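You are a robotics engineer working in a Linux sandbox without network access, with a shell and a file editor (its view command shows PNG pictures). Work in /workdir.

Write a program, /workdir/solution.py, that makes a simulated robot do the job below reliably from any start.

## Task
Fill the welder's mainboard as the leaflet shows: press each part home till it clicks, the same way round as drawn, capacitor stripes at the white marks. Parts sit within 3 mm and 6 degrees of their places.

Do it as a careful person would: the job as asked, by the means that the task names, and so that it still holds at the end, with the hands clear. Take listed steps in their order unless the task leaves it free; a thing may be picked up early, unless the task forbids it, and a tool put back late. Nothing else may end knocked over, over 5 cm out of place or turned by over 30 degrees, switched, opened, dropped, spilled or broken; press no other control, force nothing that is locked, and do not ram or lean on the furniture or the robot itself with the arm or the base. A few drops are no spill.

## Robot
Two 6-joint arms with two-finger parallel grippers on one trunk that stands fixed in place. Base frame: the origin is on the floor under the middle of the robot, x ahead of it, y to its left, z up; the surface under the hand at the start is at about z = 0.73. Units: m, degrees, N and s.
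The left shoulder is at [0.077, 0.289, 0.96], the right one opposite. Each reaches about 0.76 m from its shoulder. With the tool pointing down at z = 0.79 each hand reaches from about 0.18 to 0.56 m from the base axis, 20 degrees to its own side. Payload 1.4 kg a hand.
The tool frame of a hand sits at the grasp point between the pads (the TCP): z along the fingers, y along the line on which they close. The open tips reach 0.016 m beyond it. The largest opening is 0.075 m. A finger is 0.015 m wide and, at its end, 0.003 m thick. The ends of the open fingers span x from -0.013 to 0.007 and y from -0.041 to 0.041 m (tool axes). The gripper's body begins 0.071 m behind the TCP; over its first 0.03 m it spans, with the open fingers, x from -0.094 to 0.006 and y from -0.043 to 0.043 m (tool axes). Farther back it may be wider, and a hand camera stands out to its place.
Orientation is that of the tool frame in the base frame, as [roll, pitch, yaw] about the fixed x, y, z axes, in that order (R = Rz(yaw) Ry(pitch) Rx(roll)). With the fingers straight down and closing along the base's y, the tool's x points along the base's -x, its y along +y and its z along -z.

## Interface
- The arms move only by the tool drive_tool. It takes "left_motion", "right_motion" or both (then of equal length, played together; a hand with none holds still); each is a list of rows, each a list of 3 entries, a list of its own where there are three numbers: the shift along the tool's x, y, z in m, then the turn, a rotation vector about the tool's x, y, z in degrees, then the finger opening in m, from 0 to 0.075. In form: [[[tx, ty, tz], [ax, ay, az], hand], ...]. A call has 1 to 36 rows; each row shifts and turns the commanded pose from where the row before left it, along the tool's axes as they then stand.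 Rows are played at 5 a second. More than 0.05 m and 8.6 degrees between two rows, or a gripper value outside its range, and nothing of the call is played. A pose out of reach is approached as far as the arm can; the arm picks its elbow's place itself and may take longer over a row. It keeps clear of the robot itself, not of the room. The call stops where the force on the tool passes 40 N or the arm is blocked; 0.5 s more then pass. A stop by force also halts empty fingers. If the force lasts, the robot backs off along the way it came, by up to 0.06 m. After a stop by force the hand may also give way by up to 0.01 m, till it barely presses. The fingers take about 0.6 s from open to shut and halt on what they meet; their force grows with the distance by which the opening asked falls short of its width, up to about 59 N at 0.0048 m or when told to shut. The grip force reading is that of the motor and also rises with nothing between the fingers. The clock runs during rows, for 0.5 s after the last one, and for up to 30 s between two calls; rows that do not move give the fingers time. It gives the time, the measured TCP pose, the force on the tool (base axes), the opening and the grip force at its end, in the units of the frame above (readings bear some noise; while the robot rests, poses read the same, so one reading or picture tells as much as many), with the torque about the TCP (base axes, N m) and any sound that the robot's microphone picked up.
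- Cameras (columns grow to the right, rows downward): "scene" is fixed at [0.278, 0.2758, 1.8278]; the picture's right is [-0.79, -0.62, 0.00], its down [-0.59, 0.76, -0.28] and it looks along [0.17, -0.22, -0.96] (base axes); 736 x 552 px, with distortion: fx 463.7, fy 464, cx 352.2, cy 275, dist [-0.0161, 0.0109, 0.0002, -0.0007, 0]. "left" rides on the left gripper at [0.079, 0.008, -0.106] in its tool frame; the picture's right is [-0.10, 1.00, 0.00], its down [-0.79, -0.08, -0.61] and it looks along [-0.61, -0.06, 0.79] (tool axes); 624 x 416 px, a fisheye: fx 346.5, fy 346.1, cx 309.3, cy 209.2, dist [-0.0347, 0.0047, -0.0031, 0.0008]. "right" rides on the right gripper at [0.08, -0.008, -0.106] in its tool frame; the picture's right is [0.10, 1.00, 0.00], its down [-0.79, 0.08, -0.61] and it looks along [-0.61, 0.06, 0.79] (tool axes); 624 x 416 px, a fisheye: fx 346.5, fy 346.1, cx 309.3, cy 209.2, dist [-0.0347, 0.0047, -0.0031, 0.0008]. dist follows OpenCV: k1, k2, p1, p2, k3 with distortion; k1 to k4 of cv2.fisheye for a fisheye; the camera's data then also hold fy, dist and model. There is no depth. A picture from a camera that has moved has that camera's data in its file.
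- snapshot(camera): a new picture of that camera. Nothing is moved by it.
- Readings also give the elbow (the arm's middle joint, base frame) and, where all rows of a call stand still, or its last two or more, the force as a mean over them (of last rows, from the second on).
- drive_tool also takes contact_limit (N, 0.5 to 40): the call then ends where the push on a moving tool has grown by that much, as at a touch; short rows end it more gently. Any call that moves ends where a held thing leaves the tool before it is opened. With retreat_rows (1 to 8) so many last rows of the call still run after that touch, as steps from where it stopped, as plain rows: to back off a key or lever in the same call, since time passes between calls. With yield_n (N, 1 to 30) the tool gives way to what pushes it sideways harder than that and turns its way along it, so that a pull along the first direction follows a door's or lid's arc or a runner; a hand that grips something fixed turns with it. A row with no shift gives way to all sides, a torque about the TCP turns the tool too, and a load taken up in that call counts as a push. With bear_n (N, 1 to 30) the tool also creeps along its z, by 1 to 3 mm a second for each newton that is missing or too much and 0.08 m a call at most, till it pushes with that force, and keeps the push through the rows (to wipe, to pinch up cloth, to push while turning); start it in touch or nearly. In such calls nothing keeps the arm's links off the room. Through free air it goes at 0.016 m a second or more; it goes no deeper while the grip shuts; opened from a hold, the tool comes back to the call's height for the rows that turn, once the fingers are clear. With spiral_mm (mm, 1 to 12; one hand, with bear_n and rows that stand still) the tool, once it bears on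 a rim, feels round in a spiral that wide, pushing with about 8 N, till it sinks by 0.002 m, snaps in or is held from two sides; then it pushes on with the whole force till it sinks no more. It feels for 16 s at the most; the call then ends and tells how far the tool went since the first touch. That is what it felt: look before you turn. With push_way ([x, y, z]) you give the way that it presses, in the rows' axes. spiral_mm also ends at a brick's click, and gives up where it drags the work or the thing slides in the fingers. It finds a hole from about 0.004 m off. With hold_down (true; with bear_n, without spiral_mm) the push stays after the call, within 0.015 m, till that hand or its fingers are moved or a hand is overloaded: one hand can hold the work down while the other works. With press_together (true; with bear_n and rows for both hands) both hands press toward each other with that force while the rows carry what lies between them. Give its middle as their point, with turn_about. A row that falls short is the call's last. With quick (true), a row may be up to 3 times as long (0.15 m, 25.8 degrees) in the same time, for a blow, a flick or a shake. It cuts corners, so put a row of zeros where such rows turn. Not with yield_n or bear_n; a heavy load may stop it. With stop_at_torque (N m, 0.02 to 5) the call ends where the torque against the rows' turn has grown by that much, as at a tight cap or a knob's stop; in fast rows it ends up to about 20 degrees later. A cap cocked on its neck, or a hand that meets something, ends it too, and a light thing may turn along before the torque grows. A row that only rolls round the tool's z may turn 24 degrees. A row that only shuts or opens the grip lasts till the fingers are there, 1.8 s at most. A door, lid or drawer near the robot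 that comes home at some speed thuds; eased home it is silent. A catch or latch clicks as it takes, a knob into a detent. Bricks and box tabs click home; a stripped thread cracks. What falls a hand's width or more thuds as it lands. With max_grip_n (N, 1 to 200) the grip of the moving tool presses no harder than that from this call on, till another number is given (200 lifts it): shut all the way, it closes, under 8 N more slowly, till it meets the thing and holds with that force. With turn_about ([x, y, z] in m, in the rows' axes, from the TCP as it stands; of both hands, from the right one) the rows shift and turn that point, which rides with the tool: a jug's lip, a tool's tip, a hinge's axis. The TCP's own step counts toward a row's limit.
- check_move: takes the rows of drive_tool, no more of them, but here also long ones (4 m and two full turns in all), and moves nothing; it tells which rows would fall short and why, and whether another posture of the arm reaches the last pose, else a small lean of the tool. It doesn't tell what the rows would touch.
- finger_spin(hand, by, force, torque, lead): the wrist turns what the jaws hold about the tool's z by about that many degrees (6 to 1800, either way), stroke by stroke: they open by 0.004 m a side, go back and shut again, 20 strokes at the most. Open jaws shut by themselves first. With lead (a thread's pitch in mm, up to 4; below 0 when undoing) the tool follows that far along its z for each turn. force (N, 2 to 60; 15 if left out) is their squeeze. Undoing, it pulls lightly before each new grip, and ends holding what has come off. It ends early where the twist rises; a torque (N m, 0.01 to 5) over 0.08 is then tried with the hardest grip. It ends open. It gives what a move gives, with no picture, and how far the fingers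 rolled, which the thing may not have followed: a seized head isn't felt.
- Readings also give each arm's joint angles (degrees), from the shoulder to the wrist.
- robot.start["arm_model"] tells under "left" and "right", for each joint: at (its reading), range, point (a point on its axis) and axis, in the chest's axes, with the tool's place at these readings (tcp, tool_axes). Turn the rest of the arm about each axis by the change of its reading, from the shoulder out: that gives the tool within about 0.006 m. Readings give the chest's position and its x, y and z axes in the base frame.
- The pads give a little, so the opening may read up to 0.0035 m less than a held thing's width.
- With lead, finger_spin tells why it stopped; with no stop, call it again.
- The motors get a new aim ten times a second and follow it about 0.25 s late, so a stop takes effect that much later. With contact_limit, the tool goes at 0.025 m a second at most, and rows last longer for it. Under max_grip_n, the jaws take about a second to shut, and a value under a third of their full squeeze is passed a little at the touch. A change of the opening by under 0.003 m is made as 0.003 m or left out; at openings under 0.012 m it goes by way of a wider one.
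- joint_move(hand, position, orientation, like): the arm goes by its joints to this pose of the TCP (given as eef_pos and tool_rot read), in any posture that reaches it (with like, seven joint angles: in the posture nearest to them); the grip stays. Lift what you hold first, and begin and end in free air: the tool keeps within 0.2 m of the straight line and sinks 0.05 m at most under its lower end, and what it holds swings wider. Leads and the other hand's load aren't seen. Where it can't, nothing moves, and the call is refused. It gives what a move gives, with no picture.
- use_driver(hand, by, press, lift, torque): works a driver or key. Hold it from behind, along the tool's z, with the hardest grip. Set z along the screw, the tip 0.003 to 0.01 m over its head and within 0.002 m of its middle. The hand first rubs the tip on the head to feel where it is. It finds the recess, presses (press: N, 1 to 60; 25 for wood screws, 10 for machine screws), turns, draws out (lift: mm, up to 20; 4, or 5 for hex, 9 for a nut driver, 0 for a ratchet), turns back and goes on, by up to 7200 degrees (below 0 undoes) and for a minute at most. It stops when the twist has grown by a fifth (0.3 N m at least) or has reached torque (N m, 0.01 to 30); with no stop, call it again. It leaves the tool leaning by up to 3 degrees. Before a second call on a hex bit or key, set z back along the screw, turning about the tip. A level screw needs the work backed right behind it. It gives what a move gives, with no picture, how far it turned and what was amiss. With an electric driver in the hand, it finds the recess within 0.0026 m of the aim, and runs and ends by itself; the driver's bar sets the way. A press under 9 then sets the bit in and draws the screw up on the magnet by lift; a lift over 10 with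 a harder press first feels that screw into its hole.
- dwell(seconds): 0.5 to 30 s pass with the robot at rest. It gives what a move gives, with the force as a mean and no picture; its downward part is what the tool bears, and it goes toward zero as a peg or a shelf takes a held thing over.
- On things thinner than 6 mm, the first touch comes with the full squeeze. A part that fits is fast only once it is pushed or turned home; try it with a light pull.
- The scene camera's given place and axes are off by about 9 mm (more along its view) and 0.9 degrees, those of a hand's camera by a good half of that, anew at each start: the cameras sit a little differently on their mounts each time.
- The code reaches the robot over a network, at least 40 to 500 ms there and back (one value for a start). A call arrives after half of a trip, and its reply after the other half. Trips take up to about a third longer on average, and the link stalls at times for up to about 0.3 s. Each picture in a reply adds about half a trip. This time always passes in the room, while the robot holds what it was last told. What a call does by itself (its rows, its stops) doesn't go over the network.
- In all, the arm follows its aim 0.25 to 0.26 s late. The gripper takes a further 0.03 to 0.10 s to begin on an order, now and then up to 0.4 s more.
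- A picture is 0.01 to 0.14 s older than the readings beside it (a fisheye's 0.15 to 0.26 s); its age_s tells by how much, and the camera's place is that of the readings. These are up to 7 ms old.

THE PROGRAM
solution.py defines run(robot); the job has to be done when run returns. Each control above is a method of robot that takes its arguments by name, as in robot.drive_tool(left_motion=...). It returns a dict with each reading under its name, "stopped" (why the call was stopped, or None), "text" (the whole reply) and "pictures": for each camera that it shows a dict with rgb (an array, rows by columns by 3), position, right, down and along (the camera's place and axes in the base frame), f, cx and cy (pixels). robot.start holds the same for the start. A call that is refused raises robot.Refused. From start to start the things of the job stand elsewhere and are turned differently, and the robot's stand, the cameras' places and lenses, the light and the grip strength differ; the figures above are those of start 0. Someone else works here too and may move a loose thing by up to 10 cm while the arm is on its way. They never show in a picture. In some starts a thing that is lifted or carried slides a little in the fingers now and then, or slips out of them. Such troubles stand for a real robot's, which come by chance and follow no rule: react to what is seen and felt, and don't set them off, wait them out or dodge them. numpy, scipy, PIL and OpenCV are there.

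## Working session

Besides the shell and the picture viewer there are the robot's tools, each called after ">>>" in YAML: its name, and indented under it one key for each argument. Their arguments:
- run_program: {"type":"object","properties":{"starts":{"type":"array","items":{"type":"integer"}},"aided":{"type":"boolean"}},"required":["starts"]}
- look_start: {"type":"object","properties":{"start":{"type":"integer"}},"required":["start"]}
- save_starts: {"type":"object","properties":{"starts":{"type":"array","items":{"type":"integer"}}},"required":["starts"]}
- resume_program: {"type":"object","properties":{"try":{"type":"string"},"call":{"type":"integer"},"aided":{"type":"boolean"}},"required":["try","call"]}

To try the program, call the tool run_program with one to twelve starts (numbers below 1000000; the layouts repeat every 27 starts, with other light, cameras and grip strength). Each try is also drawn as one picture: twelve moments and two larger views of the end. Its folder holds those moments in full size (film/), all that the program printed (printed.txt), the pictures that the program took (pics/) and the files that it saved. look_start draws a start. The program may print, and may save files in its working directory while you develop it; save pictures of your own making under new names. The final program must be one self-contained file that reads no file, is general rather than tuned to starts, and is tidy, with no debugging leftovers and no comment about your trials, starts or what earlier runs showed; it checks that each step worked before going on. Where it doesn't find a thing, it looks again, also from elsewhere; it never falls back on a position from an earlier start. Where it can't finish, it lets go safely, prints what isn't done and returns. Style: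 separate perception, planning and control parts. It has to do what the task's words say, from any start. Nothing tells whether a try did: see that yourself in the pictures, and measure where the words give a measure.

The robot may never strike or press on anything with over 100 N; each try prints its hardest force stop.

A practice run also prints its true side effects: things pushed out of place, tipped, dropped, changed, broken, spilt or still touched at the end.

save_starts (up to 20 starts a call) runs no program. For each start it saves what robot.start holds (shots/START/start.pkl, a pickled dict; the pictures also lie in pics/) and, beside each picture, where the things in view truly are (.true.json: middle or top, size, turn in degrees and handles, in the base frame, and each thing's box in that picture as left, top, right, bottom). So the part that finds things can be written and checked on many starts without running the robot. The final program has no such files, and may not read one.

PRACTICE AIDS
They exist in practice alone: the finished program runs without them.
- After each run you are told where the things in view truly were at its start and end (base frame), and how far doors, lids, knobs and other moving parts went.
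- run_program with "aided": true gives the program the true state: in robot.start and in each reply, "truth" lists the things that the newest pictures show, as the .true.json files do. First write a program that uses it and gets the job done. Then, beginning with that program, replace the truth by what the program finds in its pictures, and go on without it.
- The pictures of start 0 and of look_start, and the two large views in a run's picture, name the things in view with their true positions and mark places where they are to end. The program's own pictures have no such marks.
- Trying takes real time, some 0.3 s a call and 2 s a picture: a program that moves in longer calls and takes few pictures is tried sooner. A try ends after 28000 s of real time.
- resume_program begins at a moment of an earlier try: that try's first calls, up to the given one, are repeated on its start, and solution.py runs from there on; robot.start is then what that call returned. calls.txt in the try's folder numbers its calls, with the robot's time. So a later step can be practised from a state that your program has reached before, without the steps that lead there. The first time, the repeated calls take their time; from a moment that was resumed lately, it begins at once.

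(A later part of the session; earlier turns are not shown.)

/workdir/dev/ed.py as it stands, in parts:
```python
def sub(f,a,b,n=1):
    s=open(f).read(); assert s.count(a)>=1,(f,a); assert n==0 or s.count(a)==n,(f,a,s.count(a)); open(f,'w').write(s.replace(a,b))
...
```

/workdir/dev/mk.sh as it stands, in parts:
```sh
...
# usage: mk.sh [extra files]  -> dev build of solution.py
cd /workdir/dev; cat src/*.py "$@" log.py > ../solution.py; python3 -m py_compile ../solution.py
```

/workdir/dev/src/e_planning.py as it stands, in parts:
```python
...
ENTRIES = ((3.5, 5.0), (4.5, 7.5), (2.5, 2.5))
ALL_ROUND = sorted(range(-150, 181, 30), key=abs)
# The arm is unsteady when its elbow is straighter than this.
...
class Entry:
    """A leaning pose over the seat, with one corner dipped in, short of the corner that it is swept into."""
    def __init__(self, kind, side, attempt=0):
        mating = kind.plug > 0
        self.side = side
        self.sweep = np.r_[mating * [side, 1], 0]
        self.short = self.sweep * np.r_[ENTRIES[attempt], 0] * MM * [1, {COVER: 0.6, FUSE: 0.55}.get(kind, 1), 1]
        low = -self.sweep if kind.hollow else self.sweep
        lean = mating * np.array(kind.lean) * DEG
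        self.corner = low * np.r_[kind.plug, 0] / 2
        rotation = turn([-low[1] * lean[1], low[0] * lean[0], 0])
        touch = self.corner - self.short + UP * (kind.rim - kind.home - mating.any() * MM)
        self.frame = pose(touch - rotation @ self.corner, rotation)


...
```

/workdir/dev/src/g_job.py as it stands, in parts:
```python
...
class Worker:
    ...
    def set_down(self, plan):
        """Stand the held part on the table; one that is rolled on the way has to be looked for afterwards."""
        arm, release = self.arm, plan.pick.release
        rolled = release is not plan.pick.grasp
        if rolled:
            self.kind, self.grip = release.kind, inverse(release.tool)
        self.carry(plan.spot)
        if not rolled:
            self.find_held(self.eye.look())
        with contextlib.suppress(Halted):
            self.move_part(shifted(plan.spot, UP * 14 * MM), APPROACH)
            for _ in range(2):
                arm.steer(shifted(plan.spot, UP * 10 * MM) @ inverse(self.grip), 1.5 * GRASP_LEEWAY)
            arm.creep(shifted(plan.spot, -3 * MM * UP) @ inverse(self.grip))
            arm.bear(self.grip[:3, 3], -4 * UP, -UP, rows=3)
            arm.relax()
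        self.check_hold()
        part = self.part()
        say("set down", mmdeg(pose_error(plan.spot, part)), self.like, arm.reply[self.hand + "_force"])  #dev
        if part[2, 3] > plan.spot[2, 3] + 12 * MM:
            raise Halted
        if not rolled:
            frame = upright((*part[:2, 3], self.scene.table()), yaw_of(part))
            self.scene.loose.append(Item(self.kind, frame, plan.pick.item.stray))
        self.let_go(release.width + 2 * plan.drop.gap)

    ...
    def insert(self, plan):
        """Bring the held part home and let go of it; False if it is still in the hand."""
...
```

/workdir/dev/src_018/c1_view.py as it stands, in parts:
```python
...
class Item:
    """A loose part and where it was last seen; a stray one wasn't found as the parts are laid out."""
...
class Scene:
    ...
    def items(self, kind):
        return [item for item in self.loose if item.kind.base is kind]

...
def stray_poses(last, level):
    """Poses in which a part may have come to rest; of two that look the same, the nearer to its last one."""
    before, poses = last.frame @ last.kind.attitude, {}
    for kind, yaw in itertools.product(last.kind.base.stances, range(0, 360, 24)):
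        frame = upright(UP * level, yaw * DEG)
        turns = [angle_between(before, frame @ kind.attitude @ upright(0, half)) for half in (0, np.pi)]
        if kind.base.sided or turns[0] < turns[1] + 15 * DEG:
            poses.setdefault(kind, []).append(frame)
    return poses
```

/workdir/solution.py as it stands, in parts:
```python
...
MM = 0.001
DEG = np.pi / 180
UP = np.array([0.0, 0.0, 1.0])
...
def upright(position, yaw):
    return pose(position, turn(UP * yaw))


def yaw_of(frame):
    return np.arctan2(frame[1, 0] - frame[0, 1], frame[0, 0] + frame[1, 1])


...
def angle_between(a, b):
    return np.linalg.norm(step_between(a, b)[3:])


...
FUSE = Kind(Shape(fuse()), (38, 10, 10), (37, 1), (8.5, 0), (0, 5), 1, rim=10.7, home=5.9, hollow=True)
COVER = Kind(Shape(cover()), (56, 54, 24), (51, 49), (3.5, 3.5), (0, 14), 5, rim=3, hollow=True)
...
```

```bash
cd /workdir; python3 dev/cv.py "F[12]" 018 019 020 | sed 's/  */ /g; s/\[ /[/g' | sort -t'[' -k2 -n | cut -c1-125
```

```text
019_start39 F1 5 1 [-2. -1.5 5.2] [-0.4 -8.3 -0. ] [0.7 -1.5 2.2] OK F6 b0.78 p0.74 -0.2 
020_start57 F2 15 -1 [1.2 -0.2 3.1] [-0.4 8.8 -0.1] [1. -1.1 2.6] OK F13 b0.79 p0.57 -0.3 
019_start54 F2 10 -1 [1.5 -1.2 3.2] [-0.4 8.6 0.1] [-0.9 -1.5 1.6] OK F6 b0.77 p0.58 -0.1 
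020_start33 F2 15 -1 [1.5 -0.9 4.1] [-0.8 8.1 0. ] [-0.4 -1.1 2.5] OK F13 b0.76 p0.55 -0.1 
019_start35 F1 10 -1 [1.7 -1.6 1.4] [-1. 8.3 0.1] [2.5 -2.1 1.5] OK F6 b0.84 p0.58 -0.2 
019_start32 F1 10 -1 [2.2 -1.7 3.1] [-1.1 8.7 0.5] [-0.6 -1.5 2. ] OK F6 b0.76 p0.50 -0.2 
018_start27 F1 5 -1 [2.3 -0.5 1.4] [-0.2 8.8 0.2] [-0.8 -0.4 0.5] OK F6 b0.80 p0.54 0.1 
018_start30 F1 10 -1 [2.4 -0.5 4.2] [-0.2 8.1 0. ] [-0.5 -0.9 1.1] OK F6 b0.80 p0.44 -0.1 
020_start31 F2 5 -1 [2.4 -2.8 4.6] [-0.7 8.3 0.2] [-0.9 -1.4 1.9] OK F6 b0.70 p0.53 -0.0 
018_start33 F2 40 -1 [2.5 -2.3 4. ] [0. 8.8 0.3] [-1.8 -1.2 2.1] OK F19 b0.75 p0.47 -0.0 
019_start35 F2 25 -1 [2.6 -2.9 4.3] [-0.5 8.7 0.1] [-2.9 -2.9 2.8] -- None b0.81 p0.60 0.3 
019_start54 F2 10 -1 [2.8 -0.7 1.9] [-0. 8.3 0.2] [2. -1.7 -0.2] -- None b0.77 p0.54 -0.1 
020_start30 F1 10 -1 [2.8 -0.9 1.3] [-0.5 8. 0.2] [2.6 -1.4 0.8] OK F6 b0.79 p0.49 -0.1 
018_start29 F2 0 -1 [2.9 -0.4 1.4] [-0. 9.3 -0. ] [-1.1 -0.8 1. ] OK F6 b0.78 p0.57 -0.2 
019_start43 F2 30 -1 [3. -2.6 4.5] [-0.1 8.9 0. ] [-1.1 -1.4 2.1] OK F13 b0.68 p0.33 0.2 
019_start44 F2 25 -1 [3.1 -1.3 3.2] [-0.4 8.7 0.1] [-2.9 -1.7 2.3] -- None b0.74 p0.54 0.4 
020_start33 F1 10 -1 [3.1 -1.5 0.9] [-0.5 9.1 0.1] [-0.8 -0.6 0.6] OK F6 b0.81 p0.48 -0.1 
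020_start33 F2 15 -1 [3.1 -1.4 2.1] [-0.8 8.9 0. ] [2.7 -1.5 0.3] -- None b0.75 p0.50 -0.1 
018_start15 F2 5 -1 [3.2 -0.3 1.9] [0.4 8.4 -0. ] [-0.5 -0.7 0.8] OK F6 b0.75 p0.59 -0.1 
018_start5 F1 10 -1 [3.2 -0.7 0.7] [0. 8.9 -0. ] [2.1 -0.3 -0.4] OK F6 b0.79 p0.45 -0.1 
019_start55 F2 10 -1 [3.2 -2.1 3.1] [-0.5 8.4 -0. ] [-0.5 -2.5 2. ] OK F6 b0.76 p0.62 0.0 
018_start14 F1 10 -1 [3.4 -1.5 1.1] [-0.5 8.9 0.1] [-0.7 -0.8 0.8] OK F6 b0.78 p0.55 -0.1 
018_start14 F2 5 -1 [3.4 -1. 1.3] [-0.4 9.1 0.1] [-0.6 -1.1 0.8] OK F6 b0.76 p0.61 0.0 
018_start17 F1 10 -1 [3.4 -1.9 1.7] [-0.4 9.1 0. ] [-0.7 -1.1 1.2] OK F6 b0.80 p0.52 -0.3 
019_start35 F2 25 -1 [3.4 -2.9 3.3] [-0.5 8.7 0.1] [-2.4 -2.9 2.7] OK F6 b0.82 p0.59 0.3 
020_start56 F1 10 -1 [3.4 -1.8 0.1] [-0.3 9.7 -0. ] [-0.4 -0.8 0.6] OK F6 b0.75 p0.40 -0.2 
018_start10 F1 10 -1 [3.5 -2.3 4.8] [-0.4 9. 0.1] [-0.8 -0.1 0.2] OK F6 b0.83 p0.54 -0.2 
019_start43 F1 10 -1 [3.7 -1.9 1.3] [-0.4 8.5 -0.2] [-1. -0.7 0.3] OK F6 b0.73 p0.47 -0.3 
019_start54 F1 5 -1 [3.7 -3. 4.7] [-1. 8.5 -0.1] [2. -0.1 1.1] -- None b0.82 p0.51 0.1 
019_start54 F1 5 -1 [3.7 -3.5 4.7] [-0.5 8.7 0. ] [-1. -0.2 0.4] OK F6 b0.81 p0.50 0.2 
018_start18 F1 15 -1 [3.8 -1.6 0.8] [0.3 8.8 -0.1] [-0.5 -0.5 0.5] OK F6 b0.78 p0.45 -0.1 
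019_start35 F1 10 -1 [3.9 -2.6 1.4] [-1. 8.8 -0.2] [2.5 -2.1 1.5] -- None b0.84 p0.60 -0.2 
019_start57 F2 15 -1 [3.9 -1.8 3.4] [-0.3 8.4 -0.2] [-0.5 -1.7 1.6] OK F6 b0.80 p0.56 -0.1 
019_start60 F2 10 -1 [3.9 -0.3 5.7] [-0. 8.3 -0.1] [-0.4 -2.1 1.3] OK F6 b0.75 p0.54 -0.2 
018_start31 F2 5 -1 [4. -1.2 1.8] [-0.4 8.4 -0. ] [-0.8 -1.7 1. ] OK F6 b0.70 p0.51 -0.1 
019_start56 F2 0 -1 [4. -2.5 5.1] [-0.8 8.7 -0.3] [-1.1 -1.5 1.2] OK F6 b0.71 p0.52 -0.0 
018_start28 F1 10 -1 [4.1 -0.7 1.1] [-0.2 8.1 0. ] [2.6 -0.7 -0.2] -- None b0.76 p0.45 -0.1 
018_start30 F1 10 -1 [4.1 -1.2 2.8] [-0.2 8.1 -0. ] [1.4 -1. 1.5] -- None b0.80 p0.45 -0.0 
019_start32 F2 10 -1 [4.1 -2.2 3. ] [-0.5 9.5 0.1] [-0.5 -2. 1.4] OK F6 b0.72 p0.55 -0.4 
018_start28 F2 10 -1 [4.2 -1.3 1.6] [-0.2 8. -0.1] [-0.9 -0.8 1.9] OK F6 b0.74 p0.54 0.1 
020_start31 F1 10 -1 [4.2 -2.4 1.9] [-0.6 8.5 0. ] [-0.8 -1.5 1.7] OK F6 b0.75 p0.45 -0.1 
019_start39 F2 25 -1 [4.3 -3.7 2.9] [-0.8 9.9 -0.2] [-2.1 -3.7 2.1] OK F6 b0.77 p0.60 0.8 
019_start58 F1 10 -1 [4.3 -0.8 1.4] [-0.2 8.9 0.1] [-0.9 -0.4 0.7] OK F6 b0.81 p0.58 -0.1 
018_start15 F1 10 -1 [4.4 -1.5 2. ] [-0.3 8.5 -0. ] [-0.7 -1.1 1.1] OK F6 b0.78 p0.51 0.1 
019_start40 F2 0 -1 [4.4 -0.8 3. ] [-0.1 8.5 0.1] [-0.9 -1.4 1.6] OK F6 b0.79 p0.65 -0.3 
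019_start54 F2 10 -1 [4.5 -3.7 4.1] [-0.2 8.6 0. ] [1.9 -1.7 -0.3] -- None b0.77 p0.54 -0.1 
020_start56 F2 0 -1 [4.5 -1.7 2.5] [-0.9 8.8 -0.3] [-1. -2. 2.] OK F6 b0.71 p0.47 -0.1 
020_start61 F2 10 -1 [4.5 -0.8 1.2] [0.1 8.9 0. ] [-0.8 -1.1 0.3] OK F6 b0.79 p0.57 -0.2 
019_start55 F1 10 -1 [4.6 -1.9 0.8] [-0.5 9.3 -0. ] [0.8 -1.4 1.2] OK F6 b0.78 p0.57 -0.1 
020_start57 F2 15 -1 [4.6 -1.8 -0.7] [-0.6 8.7 0. ] [2.7 -1.3 -0.2] -- None b0.80 p0.50 -0.5 
018_start17 F2 30 -1 [4.7 -2.5 0.7] [-1. 8.9 -0.2] [1.2 -0.8 4.4] OK F13 b0.78 p0.28 1.8 
019_start57 F1 10 -1 [4.7 -1.6 1.5] [-0.1 8.8 -0. ] [-0.8 -0.8 0.9] OK F6 b0.82 p0.49 -0.2 
019_start60 F1 10 -1 [4.7 -0.8 0.9] [-0.2 8.4 0.1] [1.7 -0.8 0.3] OK F6 b0.79 p0.53 -0.2 
020_start61 F1 10 -1 [4.7 -0.4 1.9] [-0.1 8.1 0.2] [-0.8 -0.1 0.4] OK F6 b0.82 p0.48 -0.2 
018_start10 F2 15 -1 [4.8 -2.3 4.9] [-0.4 7.5 -0.2] [-0.9 -0.7 0.2] OK F6 b0.77 p0.60 -0.2 
018_start28 F1 10 -1 [4.8 -2.9 4.4] [-0.4 8.2 0.3] [-0.8 -0.1 1.4] OK F6 b0.77 p0.50 -0.1 
018_start30 F2 5 -1 [4.8 -2.1 1.4] [-0.6 8.8 -0.2] [1.1 -1.9 1. ] OK F6 b0.76 p0.53 0.1 
019_start40 F1 10 -1 [4.8 -1.9 2.4] [-0.3 8.2 -0.2] [-0.6 -1.3 1.7] OK F6 b0.83 p0.54 0.0 
019_start58 F2 5 -1 [4.8 -2.5 1.8] [0. 8.4 0. ] [-1.1 -1.7 1.2] OK F6 b0.78 p0.62 -0.1 
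018_start5 F2 10 -1 [4.9 -1.7 2.2] [-0.2 8.4 -0.4] [0.7 -2.1 1.4] OK F6 b0.78 p0.49 -0.0 
018_start30 F1 10 -1 [5. -3.5 5.5] [-0.8 8.3 -0.2] [2.4 -1. 0.6] -- None b0.80 p0.46 -0.1 
018_start31 F1 10 -1 [5. -1.7 2.3] [-0.3 9. -0. ] [-0.8 -1.1 1.4] OK F6 b0.75 p0.40 -0.0 
020_start30 F2 10 -1 [5. -2. 1.5] [-0.2 8.1 -0.2] [0. -2.4 0.7] OK F6 b0.74 p0.50 -0.2 
018_start18 F2 10 -1 [5.1 -2.6 2.2] [-0.7 8.7 -0.4] [-0.1 -2.1 1.1] OK F6 b0.73 p0.56 -0.1 
019_start44 F1 10 -1 [5.1 -1.1 1.1] [-0.3 8.7 -0.1] [-0.5 -0.2 1. ] OK F6 b0.76 p0.49 -0.1 
018_start29 F1 10 -1 [5.3 -1.9 2.3] [-0.4 8.7 -0.4] [-0.8 -0.4 0.5] OK F6 b0.82 p0.47 -0.0 
019_start56 F1 10 -1 [5.4 -2.1 0.6] [-0.4 9.3 -0.1] [-0.1 -0.8 0.5] OK F6 b0.75 p0.40 -0.2 
018_start33 F1 5 -1 [5.5 -1. 1.7] [-0.3 8.8 0.1] [-0.8 0.2 1. ] OK F6 b0.81 p0.51 0.0 
020_start57 F2 15 -1 [5.7 -3.5 4.5] [-0.4 8.4 -0.1] [2.5 -1.4 -0.2] -- None b0.80 p0.51 -0.4 
018_start27 F2 10 -1 [5.8 -1.4 2.3] [-0.5 8.6 -0.1] [-0.7 -1.5 0.8] OK F6 b0.77 p0.59 0.0 
020_start57 F1 10 -1 [5.8 -1.1 -0.2] [-0.2 7.7 -0.2] [0.1 -0.3 0.1] OK F6 b0.82 p0.54 -0.2 
019_start35 F1 10 -1 [5.9 -2.7 1. ] [-0.4 8.6 -0.3] [2.4 -2. 1.5] -- None b0.84 p0.59 -0.2 
020_start33 F2 15 -1 [6.4 -1.9 1.4] [-0.3 8.7 -0.2] [2.5 -1.5 0.3] -- None b0.75 p0.52 -0.1 
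019_start44 F2 25 -1 [6.5 -1.9 2.3] [0. 8.7 -0. ] [-2. -1.7 0.6] OK F6 b0.74 p0.59 0.3 
```

```bash
cd /workdir/dev; cat > /tmp/e.py <<'E'
import sys; sys.path.insert(0,'/workdir/dev')
from ed import sub
f='/workdir/dev/src/e_planning.py'
sub(f,'''        self.short = self.sweep * np.r_[ENTRIES[attempt], 0] * MM * [1, {COVER: 0.6, FUSE: 0.55}.get(kind, 1), 1]
''','''        self.short = self.sweep * np.r_[np.multiply(ENTRIES[attempt], CRAMPED.get(kind, 1)), 0] * MM
''')
sub(f,'''ALL_ROUND =''','''# The fuse clips leave room for only these shares of that.
CRAMPED = {FUSE: (0.6, 0.55), COVER: (1, 0.6)}
ALL_ROUND =''')
f='/workdir/dev/src/g_job.py'
sub(f,'plan.spot[2, 3] + 12 * MM','plan.spot[2, 3] + 20 * MM')
f='/workdir/dev/src/c1_view.py'
sub(f,'''    """Poses in which a part may have come to rest; of two that look the same, the nearer to its last one."""
    before, poses = last.frame @ last.kind.attitude, {}
    for kind, yaw in itertools.product(last.kind.base.stances, range(0, 360, 24)):
        frame = upright(UP * level, yaw * DEG)
        turns = [angle_between(before, frame @ kind.attitude @ upright(0, half)) for half in (0, np.pi)]
        if kind.base.sided or turns[0] < turns[1] + 15 * DEG:
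''','''    """Poses in which a part may have come to rest; of those that look the same, the nearest to its last one."""
    base, before, poses = last.kind.base, last.frame @ last.kind.attitude, {}
    alike = range(0, 360, 360 if base.sided else 90 if base is COVER else 180)
    for kind, yaw in itertools.product(base.stances, range(0, 360, 24)):
        frame = upright(UP * level, yaw * DEG)
        turns = [angle_between(before, frame @ kind.attitude @ upright(0, spin * DEG)) for spin in alike]
        if turns[0] < min(turns) + 15 * DEG:
''')
E
python3 /tmp/e.py; ./mk.sh dv_f.py; cd ..; python3 - <<'E'
import sys; sys.path.insert(0,'/workdir')
import solution as S, numpy as np
for k in (S.COVER,S.FUSE,S.CARD):
    p=S.stray_poses(S.Item(k,S.upright(np.zeros(3),-np.pi/2)),0.73)
    print({kk.name:[round(np.degrees(S.yaw_of(f))) for f in v] for kk,v in p.items()})
print(S.Entry(S.FUSE,-1).short,S.Entry(S.COVER,-1,1).short,S.Entry(S.RELAY,1,2).short)
E
```

```text
{'cover': [-120, -96, -72, -48], 'cover/0': [-144, -120, -96, -72, -48, -24], 'cover/1': [120, 144, 168, -168, -144, -120], 'cover/2': [24, 48, 72, 96, 120, 144], 'cover/3': [0, 24, 48, -48, -24], 'cover/4': [0, 24, 48, 72, 96, 120, 144, 168, -168, -144, -120, -96, -72, -48, -24]}
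{'fuse': [0, -168, -144, -120, -96, -72, -48, -24]}
{'card': [0, 24, 48, 72, 96, 120, 144, 168, -168, -144, -120, -96, -72, -48, -24], 'card/0': [0, 24, 48, 72, 96, 120, 144, 168, -168, -144, -120, -96, -72, -48, -24], 'card/1': [0, 24, 48, 72, 96, 120, 144, 168, -168, -144, -120, -96, -72, -48, -24], 'card/2': [0, 24, 48, 72, 96, 120, 144, 168, -168, -144, -120, -96, -72, -48, -24], 'card/3': [0, 24, 48, 72, 96, 120, 144, 168, -168, -144, -120, -96, -72, -48, -24]}
[-0.0021   0.00275  0.     ] [-0.0045  0.0045  0.    ] [0.0025 0.0025 0.    ]
```

```bash
cd /workdir/dev; cp -r src src_020; ls; cat mk.sh final.sh; cat dv_f.py; wc -l src/*; ls /workdir
```

```text
att.py
ba.pkl
ba.py
base_explore.py
bl.py
bl2.py
blk.py
boardP.pkl
boardviews.py
cam.py
cm.py
cv.py
data.py
dv.py
dv_f.py
dv_top.py
ed.py
errfit.py
exp1.py
exp2.py
exp3.py
exp4.py
exp5.py
exp6.py
exp7.py
fake.py
ff2.py
ff3.py
ff3.txt
fh.py
final.sh
fingerFR.pkl
fingerP.pkl
fingerP2.pkl
fitboard.py
fitboard.txt
fitfinger.py
fitparts.py
fr.py
fz.py
fz2.py
fz3.py
fz4.py
fz5.py
fz6.py
fz7.py
handm.py
he006.pkl
ids.py
jt.py
keys.py
kin.py
lay0.pkl
lay1.pkl
lay2.pkl
lay3.pkl
lay4.pkl
lay5.pkl
leaf.py
lf.py
lib.py
log.py
logs.py
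mk.sh
models.py
ob.py
ob2.py
ortho.png
ortho.py
ov.py
ov2.py
pairs.pkl
partP.pkl
partV.pkl
partm.py
partviews.py
partzoom.py
pfit.py
pl1.py
pl2.py
pl3.py
pl4.py
pl5.py
pl6.py
pl7.py
pm.py
pp
pv.pkl
pv.py
rs.py
rs2.py
sfm.py
sl.py
sol_015.py
sol_017.py
sp.py
src
src_013
src_015
src_017
src_018
src_020
stat_.py
sv.pkl
sv1.py
sv10.py
sv2.py
sv3.py
sv4.py
sv5.py
sv6.py
sv9.py
sw.py
t1.py
t10.py
t2.py
t3.py
t4.py
t5.py
t6.py
t7.py
t8.py
t9.py
tp.py
tr.py
tr2.py
tt.py
tt2.py
#!/bin/bash
# usage: mk.sh [extra files]  -> dev build of solution.py
cd /workdir/dev; cat src/*.py "$@" log.py > ../solution.py; python3 -m py_compile ../solution.py
#!/bin/bash
cd /workdir/dev; cat src/*.py | grep -v '#dev$' > ../solution.py; python3 -m py_compile ../solution.py

ROUNDS=7
def run(robot):
    job=Job(robot); job.begin()
    for place in LEAFLET[:3]: job.fill(place)
    job.park()
   125 src/a_geometry.py
    93 src/b0_solids.py
   251 src/b1_shapes.py
   266 src/c0_render.py
   425 src/c1_view.py
   131 src/d_kinematics.py
   325 src/e_planning.py
   262 src/f_control.py
   486 src/g_job.py
  2364 total
__pycache__
dev
pics
runs
shots
solution.py
start0
```

>>> run_program:
  starts: [57,33,54,35,30,28,44,62,63,64]
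  aided: true

```text
start 57: the program ran to its end; ended at 227 s after 112 calls; force stops 0; side effects: none; picture: runs/021_start57/film.png
truly, at the start (base frame, m): bus capacitor middle [0.602, 0.265, 0.755], turned -125.0 degrees; bus capacitor middle [0.618, 0.353, 0.755], turned -55.0 degrees; bus capacitor middle [0.52, 0.38, 0.755], turned -73.0 degrees; bus capacitor middle [0.624, 0.474, 0.755], turned -106.0 degrees; auxiliary transformer middle [0.591, -0.248, 0.751], turned -112.0 degrees; mains choke middle [0.659, -0.327, 0.753], turned -88.0 degrees; plug-in relay middle [0.474, 0.259, 0.747], turned -62.0 degrees; plug-in relay middle [0.477, 0.323, 0.747], turned -83.0 degrees; diode bridge middle [0.31, 0.384, 0.739], turned -112.0 degrees; clip-on heat sink middle [0.381, -0.224, 0.748], turned -64.0 degrees; clip-on heat sink middle [0.433, -0.271, 0.748], turned -68.0 degrees; gate driver card middle [0.528, -0.266, 0.752], turned -111.0 degrees; gate driver card middle [0.571, -0.369, 0.752], turned -89.0 degrees; board fuse middle [0.52, 0.279, 0.735], turned -67.0 degrees; board fuse middle [0.402, 0.356, 0.735], turned -67.0 degrees; fuse cover middle [0.519, 0.449, 0.742], turned -87.0 degrees
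truly, at the end (base frame, m): bus capacitor middle [0.602, 0.265, 0.755], turned -125.0 degrees; bus capacitor middle [0.618, 0.353, 0.755], turned -55.0 degrees; bus capacitor middle [0.52, 0.38, 0.755], turned -73.0 degrees; bus capacitor middle [0.624, 0.474, 0.755], turned -106.0 degrees; auxiliary transformer middle [0.591, -0.248, 0.751], turned -112.0 degrees; mains choke middle [0.659, -0.327, 0.753], turned -88.0 degrees; plug-in relay middle [0.474, 0.259, 0.747], turned -62.0 degrees; plug-in relay middle [0.477, 0.323, 0.747], turned -83.0 degrees; diode bridge middle [0.31, 0.384, 0.739], turned -112.0 degrees; clip-on heat sink middle [0.381, -0.224, 0.748], turned -64.0 degrees; clip-on heat sink middle [0.433, -0.271, 0.748], turned -68.0 degrees; gate driver card middle [0.528, -0.266, 0.752], turned -111.0 degrees; gate driver card middle [0.571, -0.369, 0.752], turned -89.0 degrees; board fuse middle [0.455, 0.151, 0.772], turned -90.0 degrees; board fuse middle [0.482, 0.15, 0.771], turned -90.0 degrees; fuse cover middle [0.468, 0.15, 0.772], turned -90.0 degrees
cpu 37

start 33: the program ran to its end; ended at 215 s after 115 calls; force stops 0; side effects: none; picture: runs/021_start33/film.png
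truly, at the start (base frame, m): bus capacitor middle [0.606, 0.257, 0.755], turned -110.0 degrees; bus capacitor middle [0.56, 0.353, 0.755], turned -73.0 degrees; bus capacitor middle [0.502, 0.405, 0.755], turned -87.0 degrees; bus capacitor middle [0.584, 0.498, 0.755], turned -80.0 degrees; auxiliary transformer middle [0.541, -0.247, 0.751], turned -100.0 degrees; mains choke middle [0.603, -0.23, 0.753], turned -113.0 degrees; plug-in relay middle [0.503, 0.227, 0.747], turned -90.0 degrees; plug-in relay middle [0.478, 0.287, 0.747], turned -117.0 degrees; diode bridge middle [0.542, 0.286, 0.739], turned -122.0 degrees; clip-on heat sink middle [0.42, -0.25, 0.748], turned -83.0 degrees; clip-on heat sink middle [0.595, -0.31, 0.748], turned -100.0 degrees; gate driver card middle [0.465, -0.292, 0.752], turned -71.0 degrees; gate driver card middle [0.467, -0.365, 0.752], turned -113.0 degrees; board fuse middle [0.346, 0.152, 0.735], turned -54.0 degrees; board fuse middle [0.413, 0.344, 0.735], turned -102.0 degrees; fuse cover middle [0.378, 0.479, 0.742], turned -114.0 degrees
truly, at the end (base frame, m): bus capacitor middle [0.606, 0.257, 0.755], turned -110.0 degrees; bus capacitor middle [0.56, 0.353, 0.755], turned -73.0 degrees; bus capacitor middle [0.502, 0.405, 0.755], turned -87.0 degrees; bus capacitor middle [0.584, 0.498, 0.755], turned -80.0 degrees; auxiliary transformer middle [0.541, -0.247, 0.751], turned -100.0 degrees; mains choke middle [0.603, -0.23, 0.753], turned -113.0 degrees; plug-in relay middle [0.503, 0.227, 0.747], turned -90.0 degrees; plug-in relay middle [0.478, 0.287, 0.747], turned -117.0 degrees; diode bridge middle [0.542, 0.286, 0.739], turned -122.0 degrees; clip-on heat sink middle [0.42, -0.25, 0.748], turned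 -83.0 degrees; clip-on heat sink middle [0.595, -0.31, 0.748], turned -100.0 degrees; gate driver card middle [0.465, -0.292, 0.752], turned -71.0 degrees; gate driver card middle [0.467, -0.365, 0.752], turned -113.0 degrees; board fuse middle [0.455, 0.151, 0.772], turned -90.0 degrees; board fuse middle [0.482, 0.151, 0.771], turned -90.0 degrees; fuse cover middle [0.468, 0.15, 0.772], turned -90.0 degrees
cpu 46

start 54: the program ran to its end; ended at 255 s after 136 calls; force stops 0; side effects: none; picture: runs/021_start54/film.png
truly, at the start (base frame, m): bus capacitor middle [0.546, 0.264, 0.755], turned -77.0 degrees; bus capacitor middle [0.67, 0.212, 0.755], turned -53.0 degrees; bus capacitor middle [0.564, 0.36, 0.755], turned -100.0 degrees; bus capacitor middle [0.558, 0.471, 0.755], turned -115.0 degrees; auxiliary transformer middle [0.532, -0.234, 0.751], turned -78.0 degrees; mains choke middle [0.661, -0.194, 0.753], turned -91.0 degrees; plug-in relay middle [0.398, 0.205, 0.747], turned -120.0 degrees; plug-in relay middle [0.368, 0.284, 0.747], turned -96.0 degrees; diode bridge middle [0.462, 0.386, 0.739], turned -110.0 degrees; clip-on heat sink middle [0.402, -0.161, 0.748], turned -86.0 degrees; clip-on heat sink middle [0.418, -0.315, 0.748], turned -100.0 degrees; gate driver card middle [0.368, -0.359, 0.752], turned -54.0 degrees; gate driver card middle [0.579, -0.382, 0.752], turned -83.0 degrees; board fuse middle [0.465, 0.319, 0.735], turned -112.0 degrees; board fuse middle [0.44, 0.242, 0.735], turned -84.0 degrees; fuse cover middle [0.422, 0.464, 0.742], turned -81.0 degrees
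truly, at the end (base frame, m): bus capacitor middle [0.546, 0.264, 0.755], turned -77.0 degrees; bus capacitor middle [0.67, 0.212, 0.755], turned -53.0 degrees; bus capacitor middle [0.564, 0.36, 0.755], turned -100.0 degrees; bus capacitor middle [0.558, 0.471, 0.755], turned -115.0 degrees; auxiliary transformer middle [0.532, -0.234, 0.751], turned -78.0 degrees; mains choke middle [0.661, -0.194, 0.753], turned -91.0 degrees; plug-in relay middle [0.398, 0.205, 0.747], turned -120.0 degrees; plug-in relay middle [0.368, 0.284, 0.747], turned -96.0 degrees; diode bridge middle [0.462, 0.386, 0.739], turned -110.0 degrees; clip-on heat sink middle [0.402, -0.161, 0.748], turned -86.0 degrees; clip-on heat sink middle [0.418, -0.315, 0.748], turned -100.0 degrees; gate driver card middle [0.368, -0.359, 0.752], turned -54.0 degrees; gate driver card middle [0.579, -0.382, 0.752], turned -83.0 degrees; board fuse middle [0.482, 0.151, 0.772], turned -90.0 degrees; board fuse middle [0.455, 0.151, 0.771], turned -90.0 degrees; fuse cover middle [0.468, 0.15, 0.772], turned -90.0 degrees
cpu 39

start 35: the program ran to its end; ended at 283 s after 130 calls; force stops 0; side effects: none; picture: runs/021_start35/film.png
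truly, at the start (base frame, m): bus capacitor middle [0.556, 0.268, 0.755], turned -99.0 degrees; bus capacitor middle [0.668, 0.341, 0.755], turned -76.0 degrees; bus capacitor middle [0.545, 0.328, 0.755], turned -99.0 degrees; bus capacitor middle [0.62, 0.484, 0.755], turned -103.0 degrees; auxiliary transformer middle [0.57, -0.227, 0.751], turned -53.0 degrees; mains choke middle [0.608, -0.291, 0.753], turned -113.0 degrees; plug-in relay middle [0.503, 0.264, 0.747], turned -114.0 degrees; plug-in relay middle [0.595, 0.334, 0.747], turned -79.0 degrees; diode bridge middle [0.363, 0.263, 0.739], turned -50.0 degrees; clip-on heat sink middle [0.392, -0.202, 0.748], turned -88.0 degrees; clip-on heat sink middle [0.434, -0.314, 0.748], turned -96.0 degrees; gate driver card middle [0.35, -0.391, 0.752], turned -81.0 degrees; gate driver card middle [0.486, -0.265, 0.752], turned -116.0 degrees; board fuse middle [0.384, 0.204, 0.735], turned -100.0 degrees; board fuse middle [0.487, 0.337, 0.735], turned -68.0 degrees; fuse cover middle [0.538, 0.444, 0.742], turned -96.0 degrees
truly, at the end (base frame, m): bus capacitor middle [0.556, 0.268, 0.755], turned -99.0 degrees; bus capacitor middle [0.668, 0.341, 0.755], turned -76.0 degrees; bus capacitor middle [0.545, 0.328, 0.755], turned -99.0 degrees; bus capacitor middle [0.62, 0.484, 0.755], turned -103.0 degrees; auxiliary transformer middle [0.57, -0.227, 0.751], turned -53.0 degrees; mains choke middle [0.608, -0.291, 0.753], turned -113.0 degrees; plug-in relay middle [0.503, 0.264, 0.747], turned -114.0 degrees; plug-in relay middle [0.595, 0.334, 0.747], turned -79.0 degrees; diode bridge middle [0.363, 0.263, 0.739], turned -50.0 degrees; clip-on heat sink middle [0.392, -0.202, 0.748], turned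 -88.0 degrees; clip-on heat sink middle [0.434, -0.314, 0.748], turned -96.0 degrees; gate driver card middle [0.35, -0.391, 0.752], turned -81.0 degrees; gate driver card middle [0.486, -0.265, 0.752], turned -116.0 degrees; board fuse middle [0.482, 0.149, 0.771], turned -90.0 degrees; board fuse middle [0.455, 0.151, 0.772], turned -90.0 degrees; fuse cover middle [0.468, 0.15, 0.772], turned -90.0 degrees
cpu 42

start 30: the program ran to its end; ended at 304 s after 148 calls; force stops 0; side effects: none; picture: runs/021_start30/film.png
truly, at the start (base frame, m): bus capacitor middle [0.602, 0.265, 0.755], turned -125.0 degrees; bus capacitor middle [0.618, 0.353, 0.755], turned -55.0 degrees; bus capacitor middle [0.52, 0.38, 0.755], turned -73.0 degrees; bus capacitor middle [0.624, 0.474, 0.755], turned -106.0 degrees; auxiliary transformer middle [0.591, -0.248, 0.751], turned -112.0 degrees; mains choke middle [0.659, -0.327, 0.753], turned -88.0 degrees; plug-in relay middle [0.474, 0.259, 0.747], turned -62.0 degrees; plug-in relay middle [0.477, 0.323, 0.747], turned -83.0 degrees; diode bridge middle [0.31, 0.384, 0.739], turned -112.0 degrees; clip-on heat sink middle [0.381, -0.224, 0.748], turned -64.0 degrees; clip-on heat sink middle [0.433, -0.271, 0.748], turned -68.0 degrees; gate driver card middle [0.528, -0.266, 0.752], turned -111.0 degrees; gate driver card middle [0.571, -0.369, 0.752], turned -89.0 degrees; board fuse middle [0.52, 0.279, 0.735], turned -67.0 degrees; board fuse middle [0.402, 0.356, 0.735], turned -67.0 degrees; fuse cover middle [0.519, 0.449, 0.742], turned -87.0 degrees
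truly, at the end (base frame, m): bus capacitor middle [0.602, 0.265, 0.755], turned -125.0 degrees; bus capacitor middle [0.618, 0.353, 0.755], turned -55.0 degrees; bus capacitor middle [0.52, 0.38, 0.755], turned -73.0 degrees; bus capacitor middle [0.624, 0.474, 0.755], turned -106.0 degrees; auxiliary transformer middle [0.591, -0.248, 0.751], turned -112.0 degrees; mains choke middle [0.659, -0.327, 0.753], turned -88.0 degrees; plug-in relay middle [0.474, 0.259, 0.747], turned -62.0 degrees; plug-in relay middle [0.477, 0.323, 0.747], turned -83.0 degrees; diode bridge middle [0.31, 0.384, 0.739], turned -112.0 degrees; clip-on heat sink middle [0.381, -0.224, 0.748], turned -64.0 degrees; clip-on heat sink middle [0.433, -0.271, 0.748], turned -68.0 degrees; gate driver card middle [0.528, -0.266, 0.752], turned -111.0 degrees; gate driver card middle [0.571, -0.369, 0.752], turned -89.0 degrees; board fuse middle [0.455, 0.151, 0.772], turned -90.0 degrees; board fuse middle [0.482, 0.15, 0.771], turned -90.0 degrees; fuse cover middle [0.468, 0.15, 0.772], turned -90.0 degrees
cpu 51

start 28: the program ran to its end; ended at 280 s after 134 calls; force stops 0; side effects: none; picture: runs/021_start28/film.png
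truly, at the start (base frame, m): bus capacitor middle [0.567, 0.251, 0.755], turned -78.0 degrees; bus capacitor middle [0.592, 0.368, 0.755], turned -116.0 degrees; bus capacitor middle [0.591, 0.429, 0.755], turned -94.0 degrees; bus capacitor middle [0.6, 0.511, 0.755], turned -74.0 degrees; auxiliary transformer middle [0.613, -0.206, 0.751], turned -70.0 degrees; mains choke middle [0.566, -0.284, 0.753], turned -61.0 degrees; plug-in relay middle [0.395, 0.207, 0.747], turned -82.0 degrees; plug-in relay middle [0.505, 0.258, 0.747], turned -73.0 degrees; diode bridge middle [0.33, 0.337, 0.739], turned -120.0 degrees; clip-on heat sink middle [0.4, -0.131, 0.748], turned -97.0 degrees; clip-on heat sink middle [0.533, -0.189, 0.748], turned -105.0 degrees; gate driver card middle [0.489, -0.276, 0.752], turned -78.0 degrees; gate driver card middle [0.563, -0.395, 0.752], turned -124.0 degrees; board fuse middle [0.504, 0.323, 0.735], turned -85.0 degrees; board fuse middle [0.472, 0.381, 0.735], turned -108.0 degrees; fuse cover middle [0.482, 0.506, 0.742], turned -77.0 degrees
truly, at the end (base frame, m): bus capacitor middle [0.567, 0.251, 0.755], turned -78.0 degrees; bus capacitor middle [0.592, 0.368, 0.755], turned -116.0 degrees; bus capacitor middle [0.591, 0.429, 0.755], turned -94.0 degrees; bus capacitor middle [0.6, 0.511, 0.755], turned -74.0 degrees; auxiliary transformer middle [0.613, -0.206, 0.751], turned -70.0 degrees; mains choke middle [0.566, -0.284, 0.753], turned -61.0 degrees; plug-in relay middle [0.395, 0.207, 0.747], turned -82.0 degrees; plug-in relay middle [0.505, 0.258, 0.747], turned -73.0 degrees; diode bridge middle [0.33, 0.337, 0.739], turned -120.0 degrees; clip-on heat sink middle [0.4, -0.131, 0.748], turned -97.0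 degrees; clip-on heat sink middle [0.533, -0.189, 0.748], turned -105.0 degrees; gate driver card middle [0.489, -0.276, 0.752], turned -78.0 degrees; gate driver card middle [0.563, -0.395, 0.752], turned -124.0 degrees; board fuse middle [0.455, 0.15, 0.771], turned -90.0 degrees; board fuse middle [0.482, 0.151, 0.771], turned -90.0 degrees; fuse cover middle [0.468, 0.15, 0.772], turned -90.0 degrees
cpu 42

start 44: the program ran to its end; ended at 222 s after 125 calls; force stops 0; side effects: none; picture: runs/021_start44/film.png
truly, at the start (base frame, m): bus capacitor middle [0.659, 0.25, 0.755], turned -99.0 degrees; bus capacitor middle [0.545, 0.328, 0.755], turned -64.0 degrees; bus capacitor middle [0.55, 0.395, 0.755], turned -118.0 degrees; bus capacitor middle [0.543, 0.478, 0.755], turned -107.0 degrees; auxiliary transformer middle [0.553, -0.236, 0.751], turned -92.0 degrees; mains choke middle [0.638, -0.295, 0.753], turned -124.0 degrees; plug-in relay middle [0.493, 0.244, 0.747], turned -109.0 degrees; plug-in relay middle [0.567, 0.253, 0.747], turned -116.0 degrees; diode bridge middle [0.312, 0.377, 0.739], turned -91.0 degrees; clip-on heat sink middle [0.451, -0.227, 0.748], turned -67.0 degrees; clip-on heat sink middle [0.506, -0.304, 0.748], turned -117.0 degrees; gate driver card middle [0.401, -0.292, 0.752], turned -77.0 degrees; gate driver card middle [0.571, -0.416, 0.752], turned -84.0 degrees; board fuse middle [0.356, 0.194, 0.735], turned -69.0 degrees; board fuse middle [0.498, 0.312, 0.735], turned -88.0 degrees; fuse cover middle [0.403, 0.396, 0.742], turned -80.0 degrees
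truly, at the end (base frame, m): bus capacitor middle [0.659, 0.25, 0.755], turned -99.0 degrees; bus capacitor middle [0.545, 0.328, 0.755], turned -64.0 degrees; bus capacitor middle [0.55, 0.395, 0.755], turned -118.0 degrees; bus capacitor middle [0.543, 0.478, 0.755], turned -107.0 degrees; auxiliary transformer middle [0.553, -0.236, 0.751], turned -92.0 degrees; mains choke middle [0.638, -0.295, 0.753], turned -124.0 degrees; plug-in relay middle [0.493, 0.244, 0.747], turned -109.0 degrees; plug-in relay middle [0.567, 0.253, 0.747], turned -116.0 degrees; diode bridge middle [0.312, 0.377, 0.739], turned -91.0 degrees; clip-on heat sink middle [0.451, -0.227, 0.748], turned -67.0 degrees; clip-on heat sink middle [0.506, -0.304, 0.748], turned -117.0 degrees; gate driver card middle [0.401, -0.292, 0.752], turned -77.0 degrees; gate driver card middle [0.571, -0.416, 0.752], turned -84.0 degrees; board fuse middle [0.482, 0.151, 0.772], turned -90.0 degrees; board fuse middle [0.455, 0.151, 0.771], turned -90.0 degrees; fuse cover middle [0.468, 0.15, 0.772], turned -90.0 degrees
cpu 43

start 62: the program ran to its end; ended at 220 s after 127 calls; force stops 1, the hardest at 40 N; side effects: none; picture: runs/021_start62/film.png
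truly, at the start (base frame, m): bus capacitor middle [0.556, 0.268, 0.755], turned -99.0 degrees; bus capacitor middle [0.668, 0.341, 0.755], turned -76.0 degrees; bus capacitor middle [0.545, 0.328, 0.755], turned -99.0 degrees; bus capacitor middle [0.62, 0.484, 0.755], turned -103.0 degrees; auxiliary transformer middle [0.57, -0.227, 0.751], turned -53.0 degrees; mains choke middle [0.608, -0.291, 0.753], turned -113.0 degrees; plug-in relay middle [0.503, 0.264, 0.747], turned -114.0 degrees; plug-in relay middle [0.595, 0.334, 0.747], turned -79.0 degrees; diode bridge middle [0.363, 0.263, 0.739], turned -50.0 degrees; clip-on heat sink middle [0.392, -0.202, 0.748], turned -88.0 degrees; clip-on heat sink middle [0.434, -0.314, 0.748], turned -96.0 degrees; gate driver card middle [0.35, -0.391, 0.752], turned -81.0 degrees; gate driver card middle [0.486, -0.265, 0.752], turned -116.0 degrees; board fuse middle [0.384, 0.204, 0.735], turned -100.0 degrees; board fuse middle [0.487, 0.337, 0.735], turned -68.0 degrees; fuse cover middle [0.538, 0.444, 0.742], turned -96.0 degrees
truly, at the end (base frame, m): bus capacitor middle [0.556, 0.268, 0.755], turned -99.0 degrees; bus capacitor middle [0.668, 0.341, 0.755], turned -76.0 degrees; bus capacitor middle [0.545, 0.328, 0.755], turned -99.0 degrees; bus capacitor middle [0.62, 0.484, 0.755], turned -103.0 degrees; auxiliary transformer middle [0.57, -0.227, 0.751], turned -53.0 degrees; mains choke middle [0.608, -0.291, 0.753], turned -113.0 degrees; plug-in relay middle [0.503, 0.264, 0.747], turned -114.0 degrees; plug-in relay middle [0.595, 0.334, 0.747], turned -79.0 degrees; diode bridge middle [0.363, 0.263, 0.739], turned -50.0 degrees; clip-on heat sink middle [0.392, -0.202, 0.748], turned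 -88.0 degrees; clip-on heat sink middle [0.434, -0.314, 0.748], turned -96.0 degrees; gate driver card middle [0.35, -0.391, 0.752], turned -81.0 degrees; gate driver card middle [0.486, -0.265, 0.752], turned -116.0 degrees; board fuse middle [0.482, 0.151, 0.771], turned -90.0 degrees; board fuse middle [0.455, 0.149, 0.771], turned -90.0 degrees; fuse cover middle [0.468, 0.15, 0.772], turned -90.0 degrees
cpu 36

start 63: the program ran to its end; ended at 226 s after 125 calls; force stops 0; side effects: none; picture: runs/021_start63/film.png
truly, at the start (base frame, m): bus capacitor middle [0.62, 0.266, 0.755], turned -118.0 degrees; bus capacitor middle [0.676, 0.206, 0.755], turned -80.0 degrees; bus capacitor middle [0.503, 0.383, 0.755], turned -67.0 degrees; bus capacitor middle [0.575, 0.507, 0.755], turned -97.0 degrees; auxiliary transformer middle [0.624, -0.199, 0.751], turned -119.0 degrees; mains choke middle [0.609, -0.336, 0.753], turned -61.0 degrees; plug-in relay middle [0.402, 0.179, 0.747], turned -119.0 degrees; plug-in relay middle [0.575, 0.344, 0.747], turned -57.0 degrees; diode bridge middle [0.543, 0.268, 0.739], turned -107.0 degrees; clip-on heat sink middle [0.542, -0.256, 0.748], turned -114.0 degrees; clip-on heat sink middle [0.469, -0.302, 0.748], turned -86.0 degrees; gate driver card middle [0.416, -0.302, 0.752], turned -90.0 degrees; gate driver card middle [0.638, -0.401, 0.752], turned -110.0 degrees; board fuse middle [0.301, 0.134, 0.735], turned -60.0 degrees; board fuse middle [0.331, 0.3, 0.735], turned -118.0 degrees; fuse cover middle [0.501, 0.485, 0.742], turned -78.0 degrees
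truly, at the end (base frame, m): bus capacitor middle [0.62, 0.266, 0.755], turned -118.0 degrees; bus capacitor middle [0.676, 0.206, 0.755], turned -80.0 degrees; bus capacitor middle [0.503, 0.383, 0.755], turned -67.0 degrees; bus capacitor middle [0.575, 0.507, 0.755], turned -97.0 degrees; auxiliary transformer middle [0.624, -0.199, 0.751], turned -119.0 degrees; mains choke middle [0.609, -0.336, 0.753], turned -61.0 degrees; plug-in relay middle [0.402, 0.179, 0.747], turned -119.0 degrees; plug-in relay middle [0.575, 0.344, 0.747], turned -57.0 degrees; diode bridge middle [0.543, 0.268, 0.739], turned -107.0 degrees; clip-on heat sink middle [0.542, -0.256, 0.748], turned -114.0 degrees; clip-on heat sink middle [0.469, -0.302, 0.748], turned -86.0 degrees; gate driver card middle [0.416, -0.302, 0.752], turned -90.0 degrees; gate driver card middle [0.638, -0.401, 0.752], turned -110.0 degrees; board fuse middle [0.455, 0.151, 0.771], turned -90.0 degrees; board fuse middle [0.482, 0.151, 0.771], turned -90.0 degrees; fuse cover middle [0.468, 0.15, 0.772], turned -90.0 degrees
cpu 41

start 64: the program ran to its end; ended at 265 s after 122 calls; force stops 0; side effects: none; picture: runs/021_start64/film.png
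truly, at the start (base frame, m): bus capacitor middle [0.629, 0.257, 0.755], turned -85.0 degrees; bus capacitor middle [0.57, 0.281, 0.755], turned -78.0 degrees; bus capacitor middle [0.583, 0.386, 0.755], turned -76.0 degrees; bus capacitor middle [0.521, 0.388, 0.755], turned -65.0 degrees; auxiliary transformer middle [0.632, -0.255, 0.751], turned -125.0 degrees; mains choke middle [0.591, -0.336, 0.753], turned -116.0 degrees; plug-in relay middle [0.41, 0.171, 0.747], turned -89.0 degrees; plug-in relay middle [0.516, 0.313, 0.747], turned -66.0 degrees; diode bridge middle [0.385, 0.348, 0.739], turned -108.0 degrees; clip-on heat sink middle [0.516, -0.232, 0.748], turned -74.0 degrees; clip-on heat sink middle [0.475, -0.248, 0.748], turned -88.0 degrees; gate driver card middle [0.419, -0.267, 0.752], turned -92.0 degrees; gate driver card middle [0.541, -0.329, 0.752], turned -111.0 degrees; board fuse middle [0.352, 0.176, 0.735], turned -102.0 degrees; board fuse middle [0.462, 0.312, 0.735], turned -71.0 degrees; fuse cover middle [0.56, 0.479, 0.742], turned -119.0 degrees
truly, at the end (base frame, m): bus capacitor middle [0.629, 0.257, 0.755], turned -85.0 degrees; bus capacitor middle [0.57, 0.281, 0.755], turned -78.0 degrees; bus capacitor middle [0.583, 0.386, 0.755], turned -76.0 degrees; bus capacitor middle [0.521, 0.388, 0.755], turned -65.0 degrees; auxiliary transformer middle [0.632, -0.255, 0.751], turned -125.0 degrees; mains choke middle [0.591, -0.336, 0.753], turned -116.0 degrees; plug-in relay middle [0.41, 0.171, 0.747], turned -89.0 degrees; plug-in relay middle [0.52, 0.251, 0.747], turned -61.0 degrees; diode bridge middle [0.385, 0.348, 0.739], turned -108.0 degrees; clip-on heat sink middle [0.516, -0.232, 0.748], turned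 -74.0 degrees; clip-on heat sink middle [0.475, -0.248, 0.748], turned -88.0 degrees; gate driver card middle [0.419, -0.267, 0.752], turned -92.0 degrees; gate driver card middle [0.541, -0.329, 0.752], turned -111.0 degrees; board fuse middle [0.455, 0.151, 0.771], turned -90.0 degrees; board fuse middle [0.482, 0.151, 0.771], turned -90.0 degrees; fuse cover middle [0.468, 0.15, 0.772], turned -90.0 degrees
cpu 41
```

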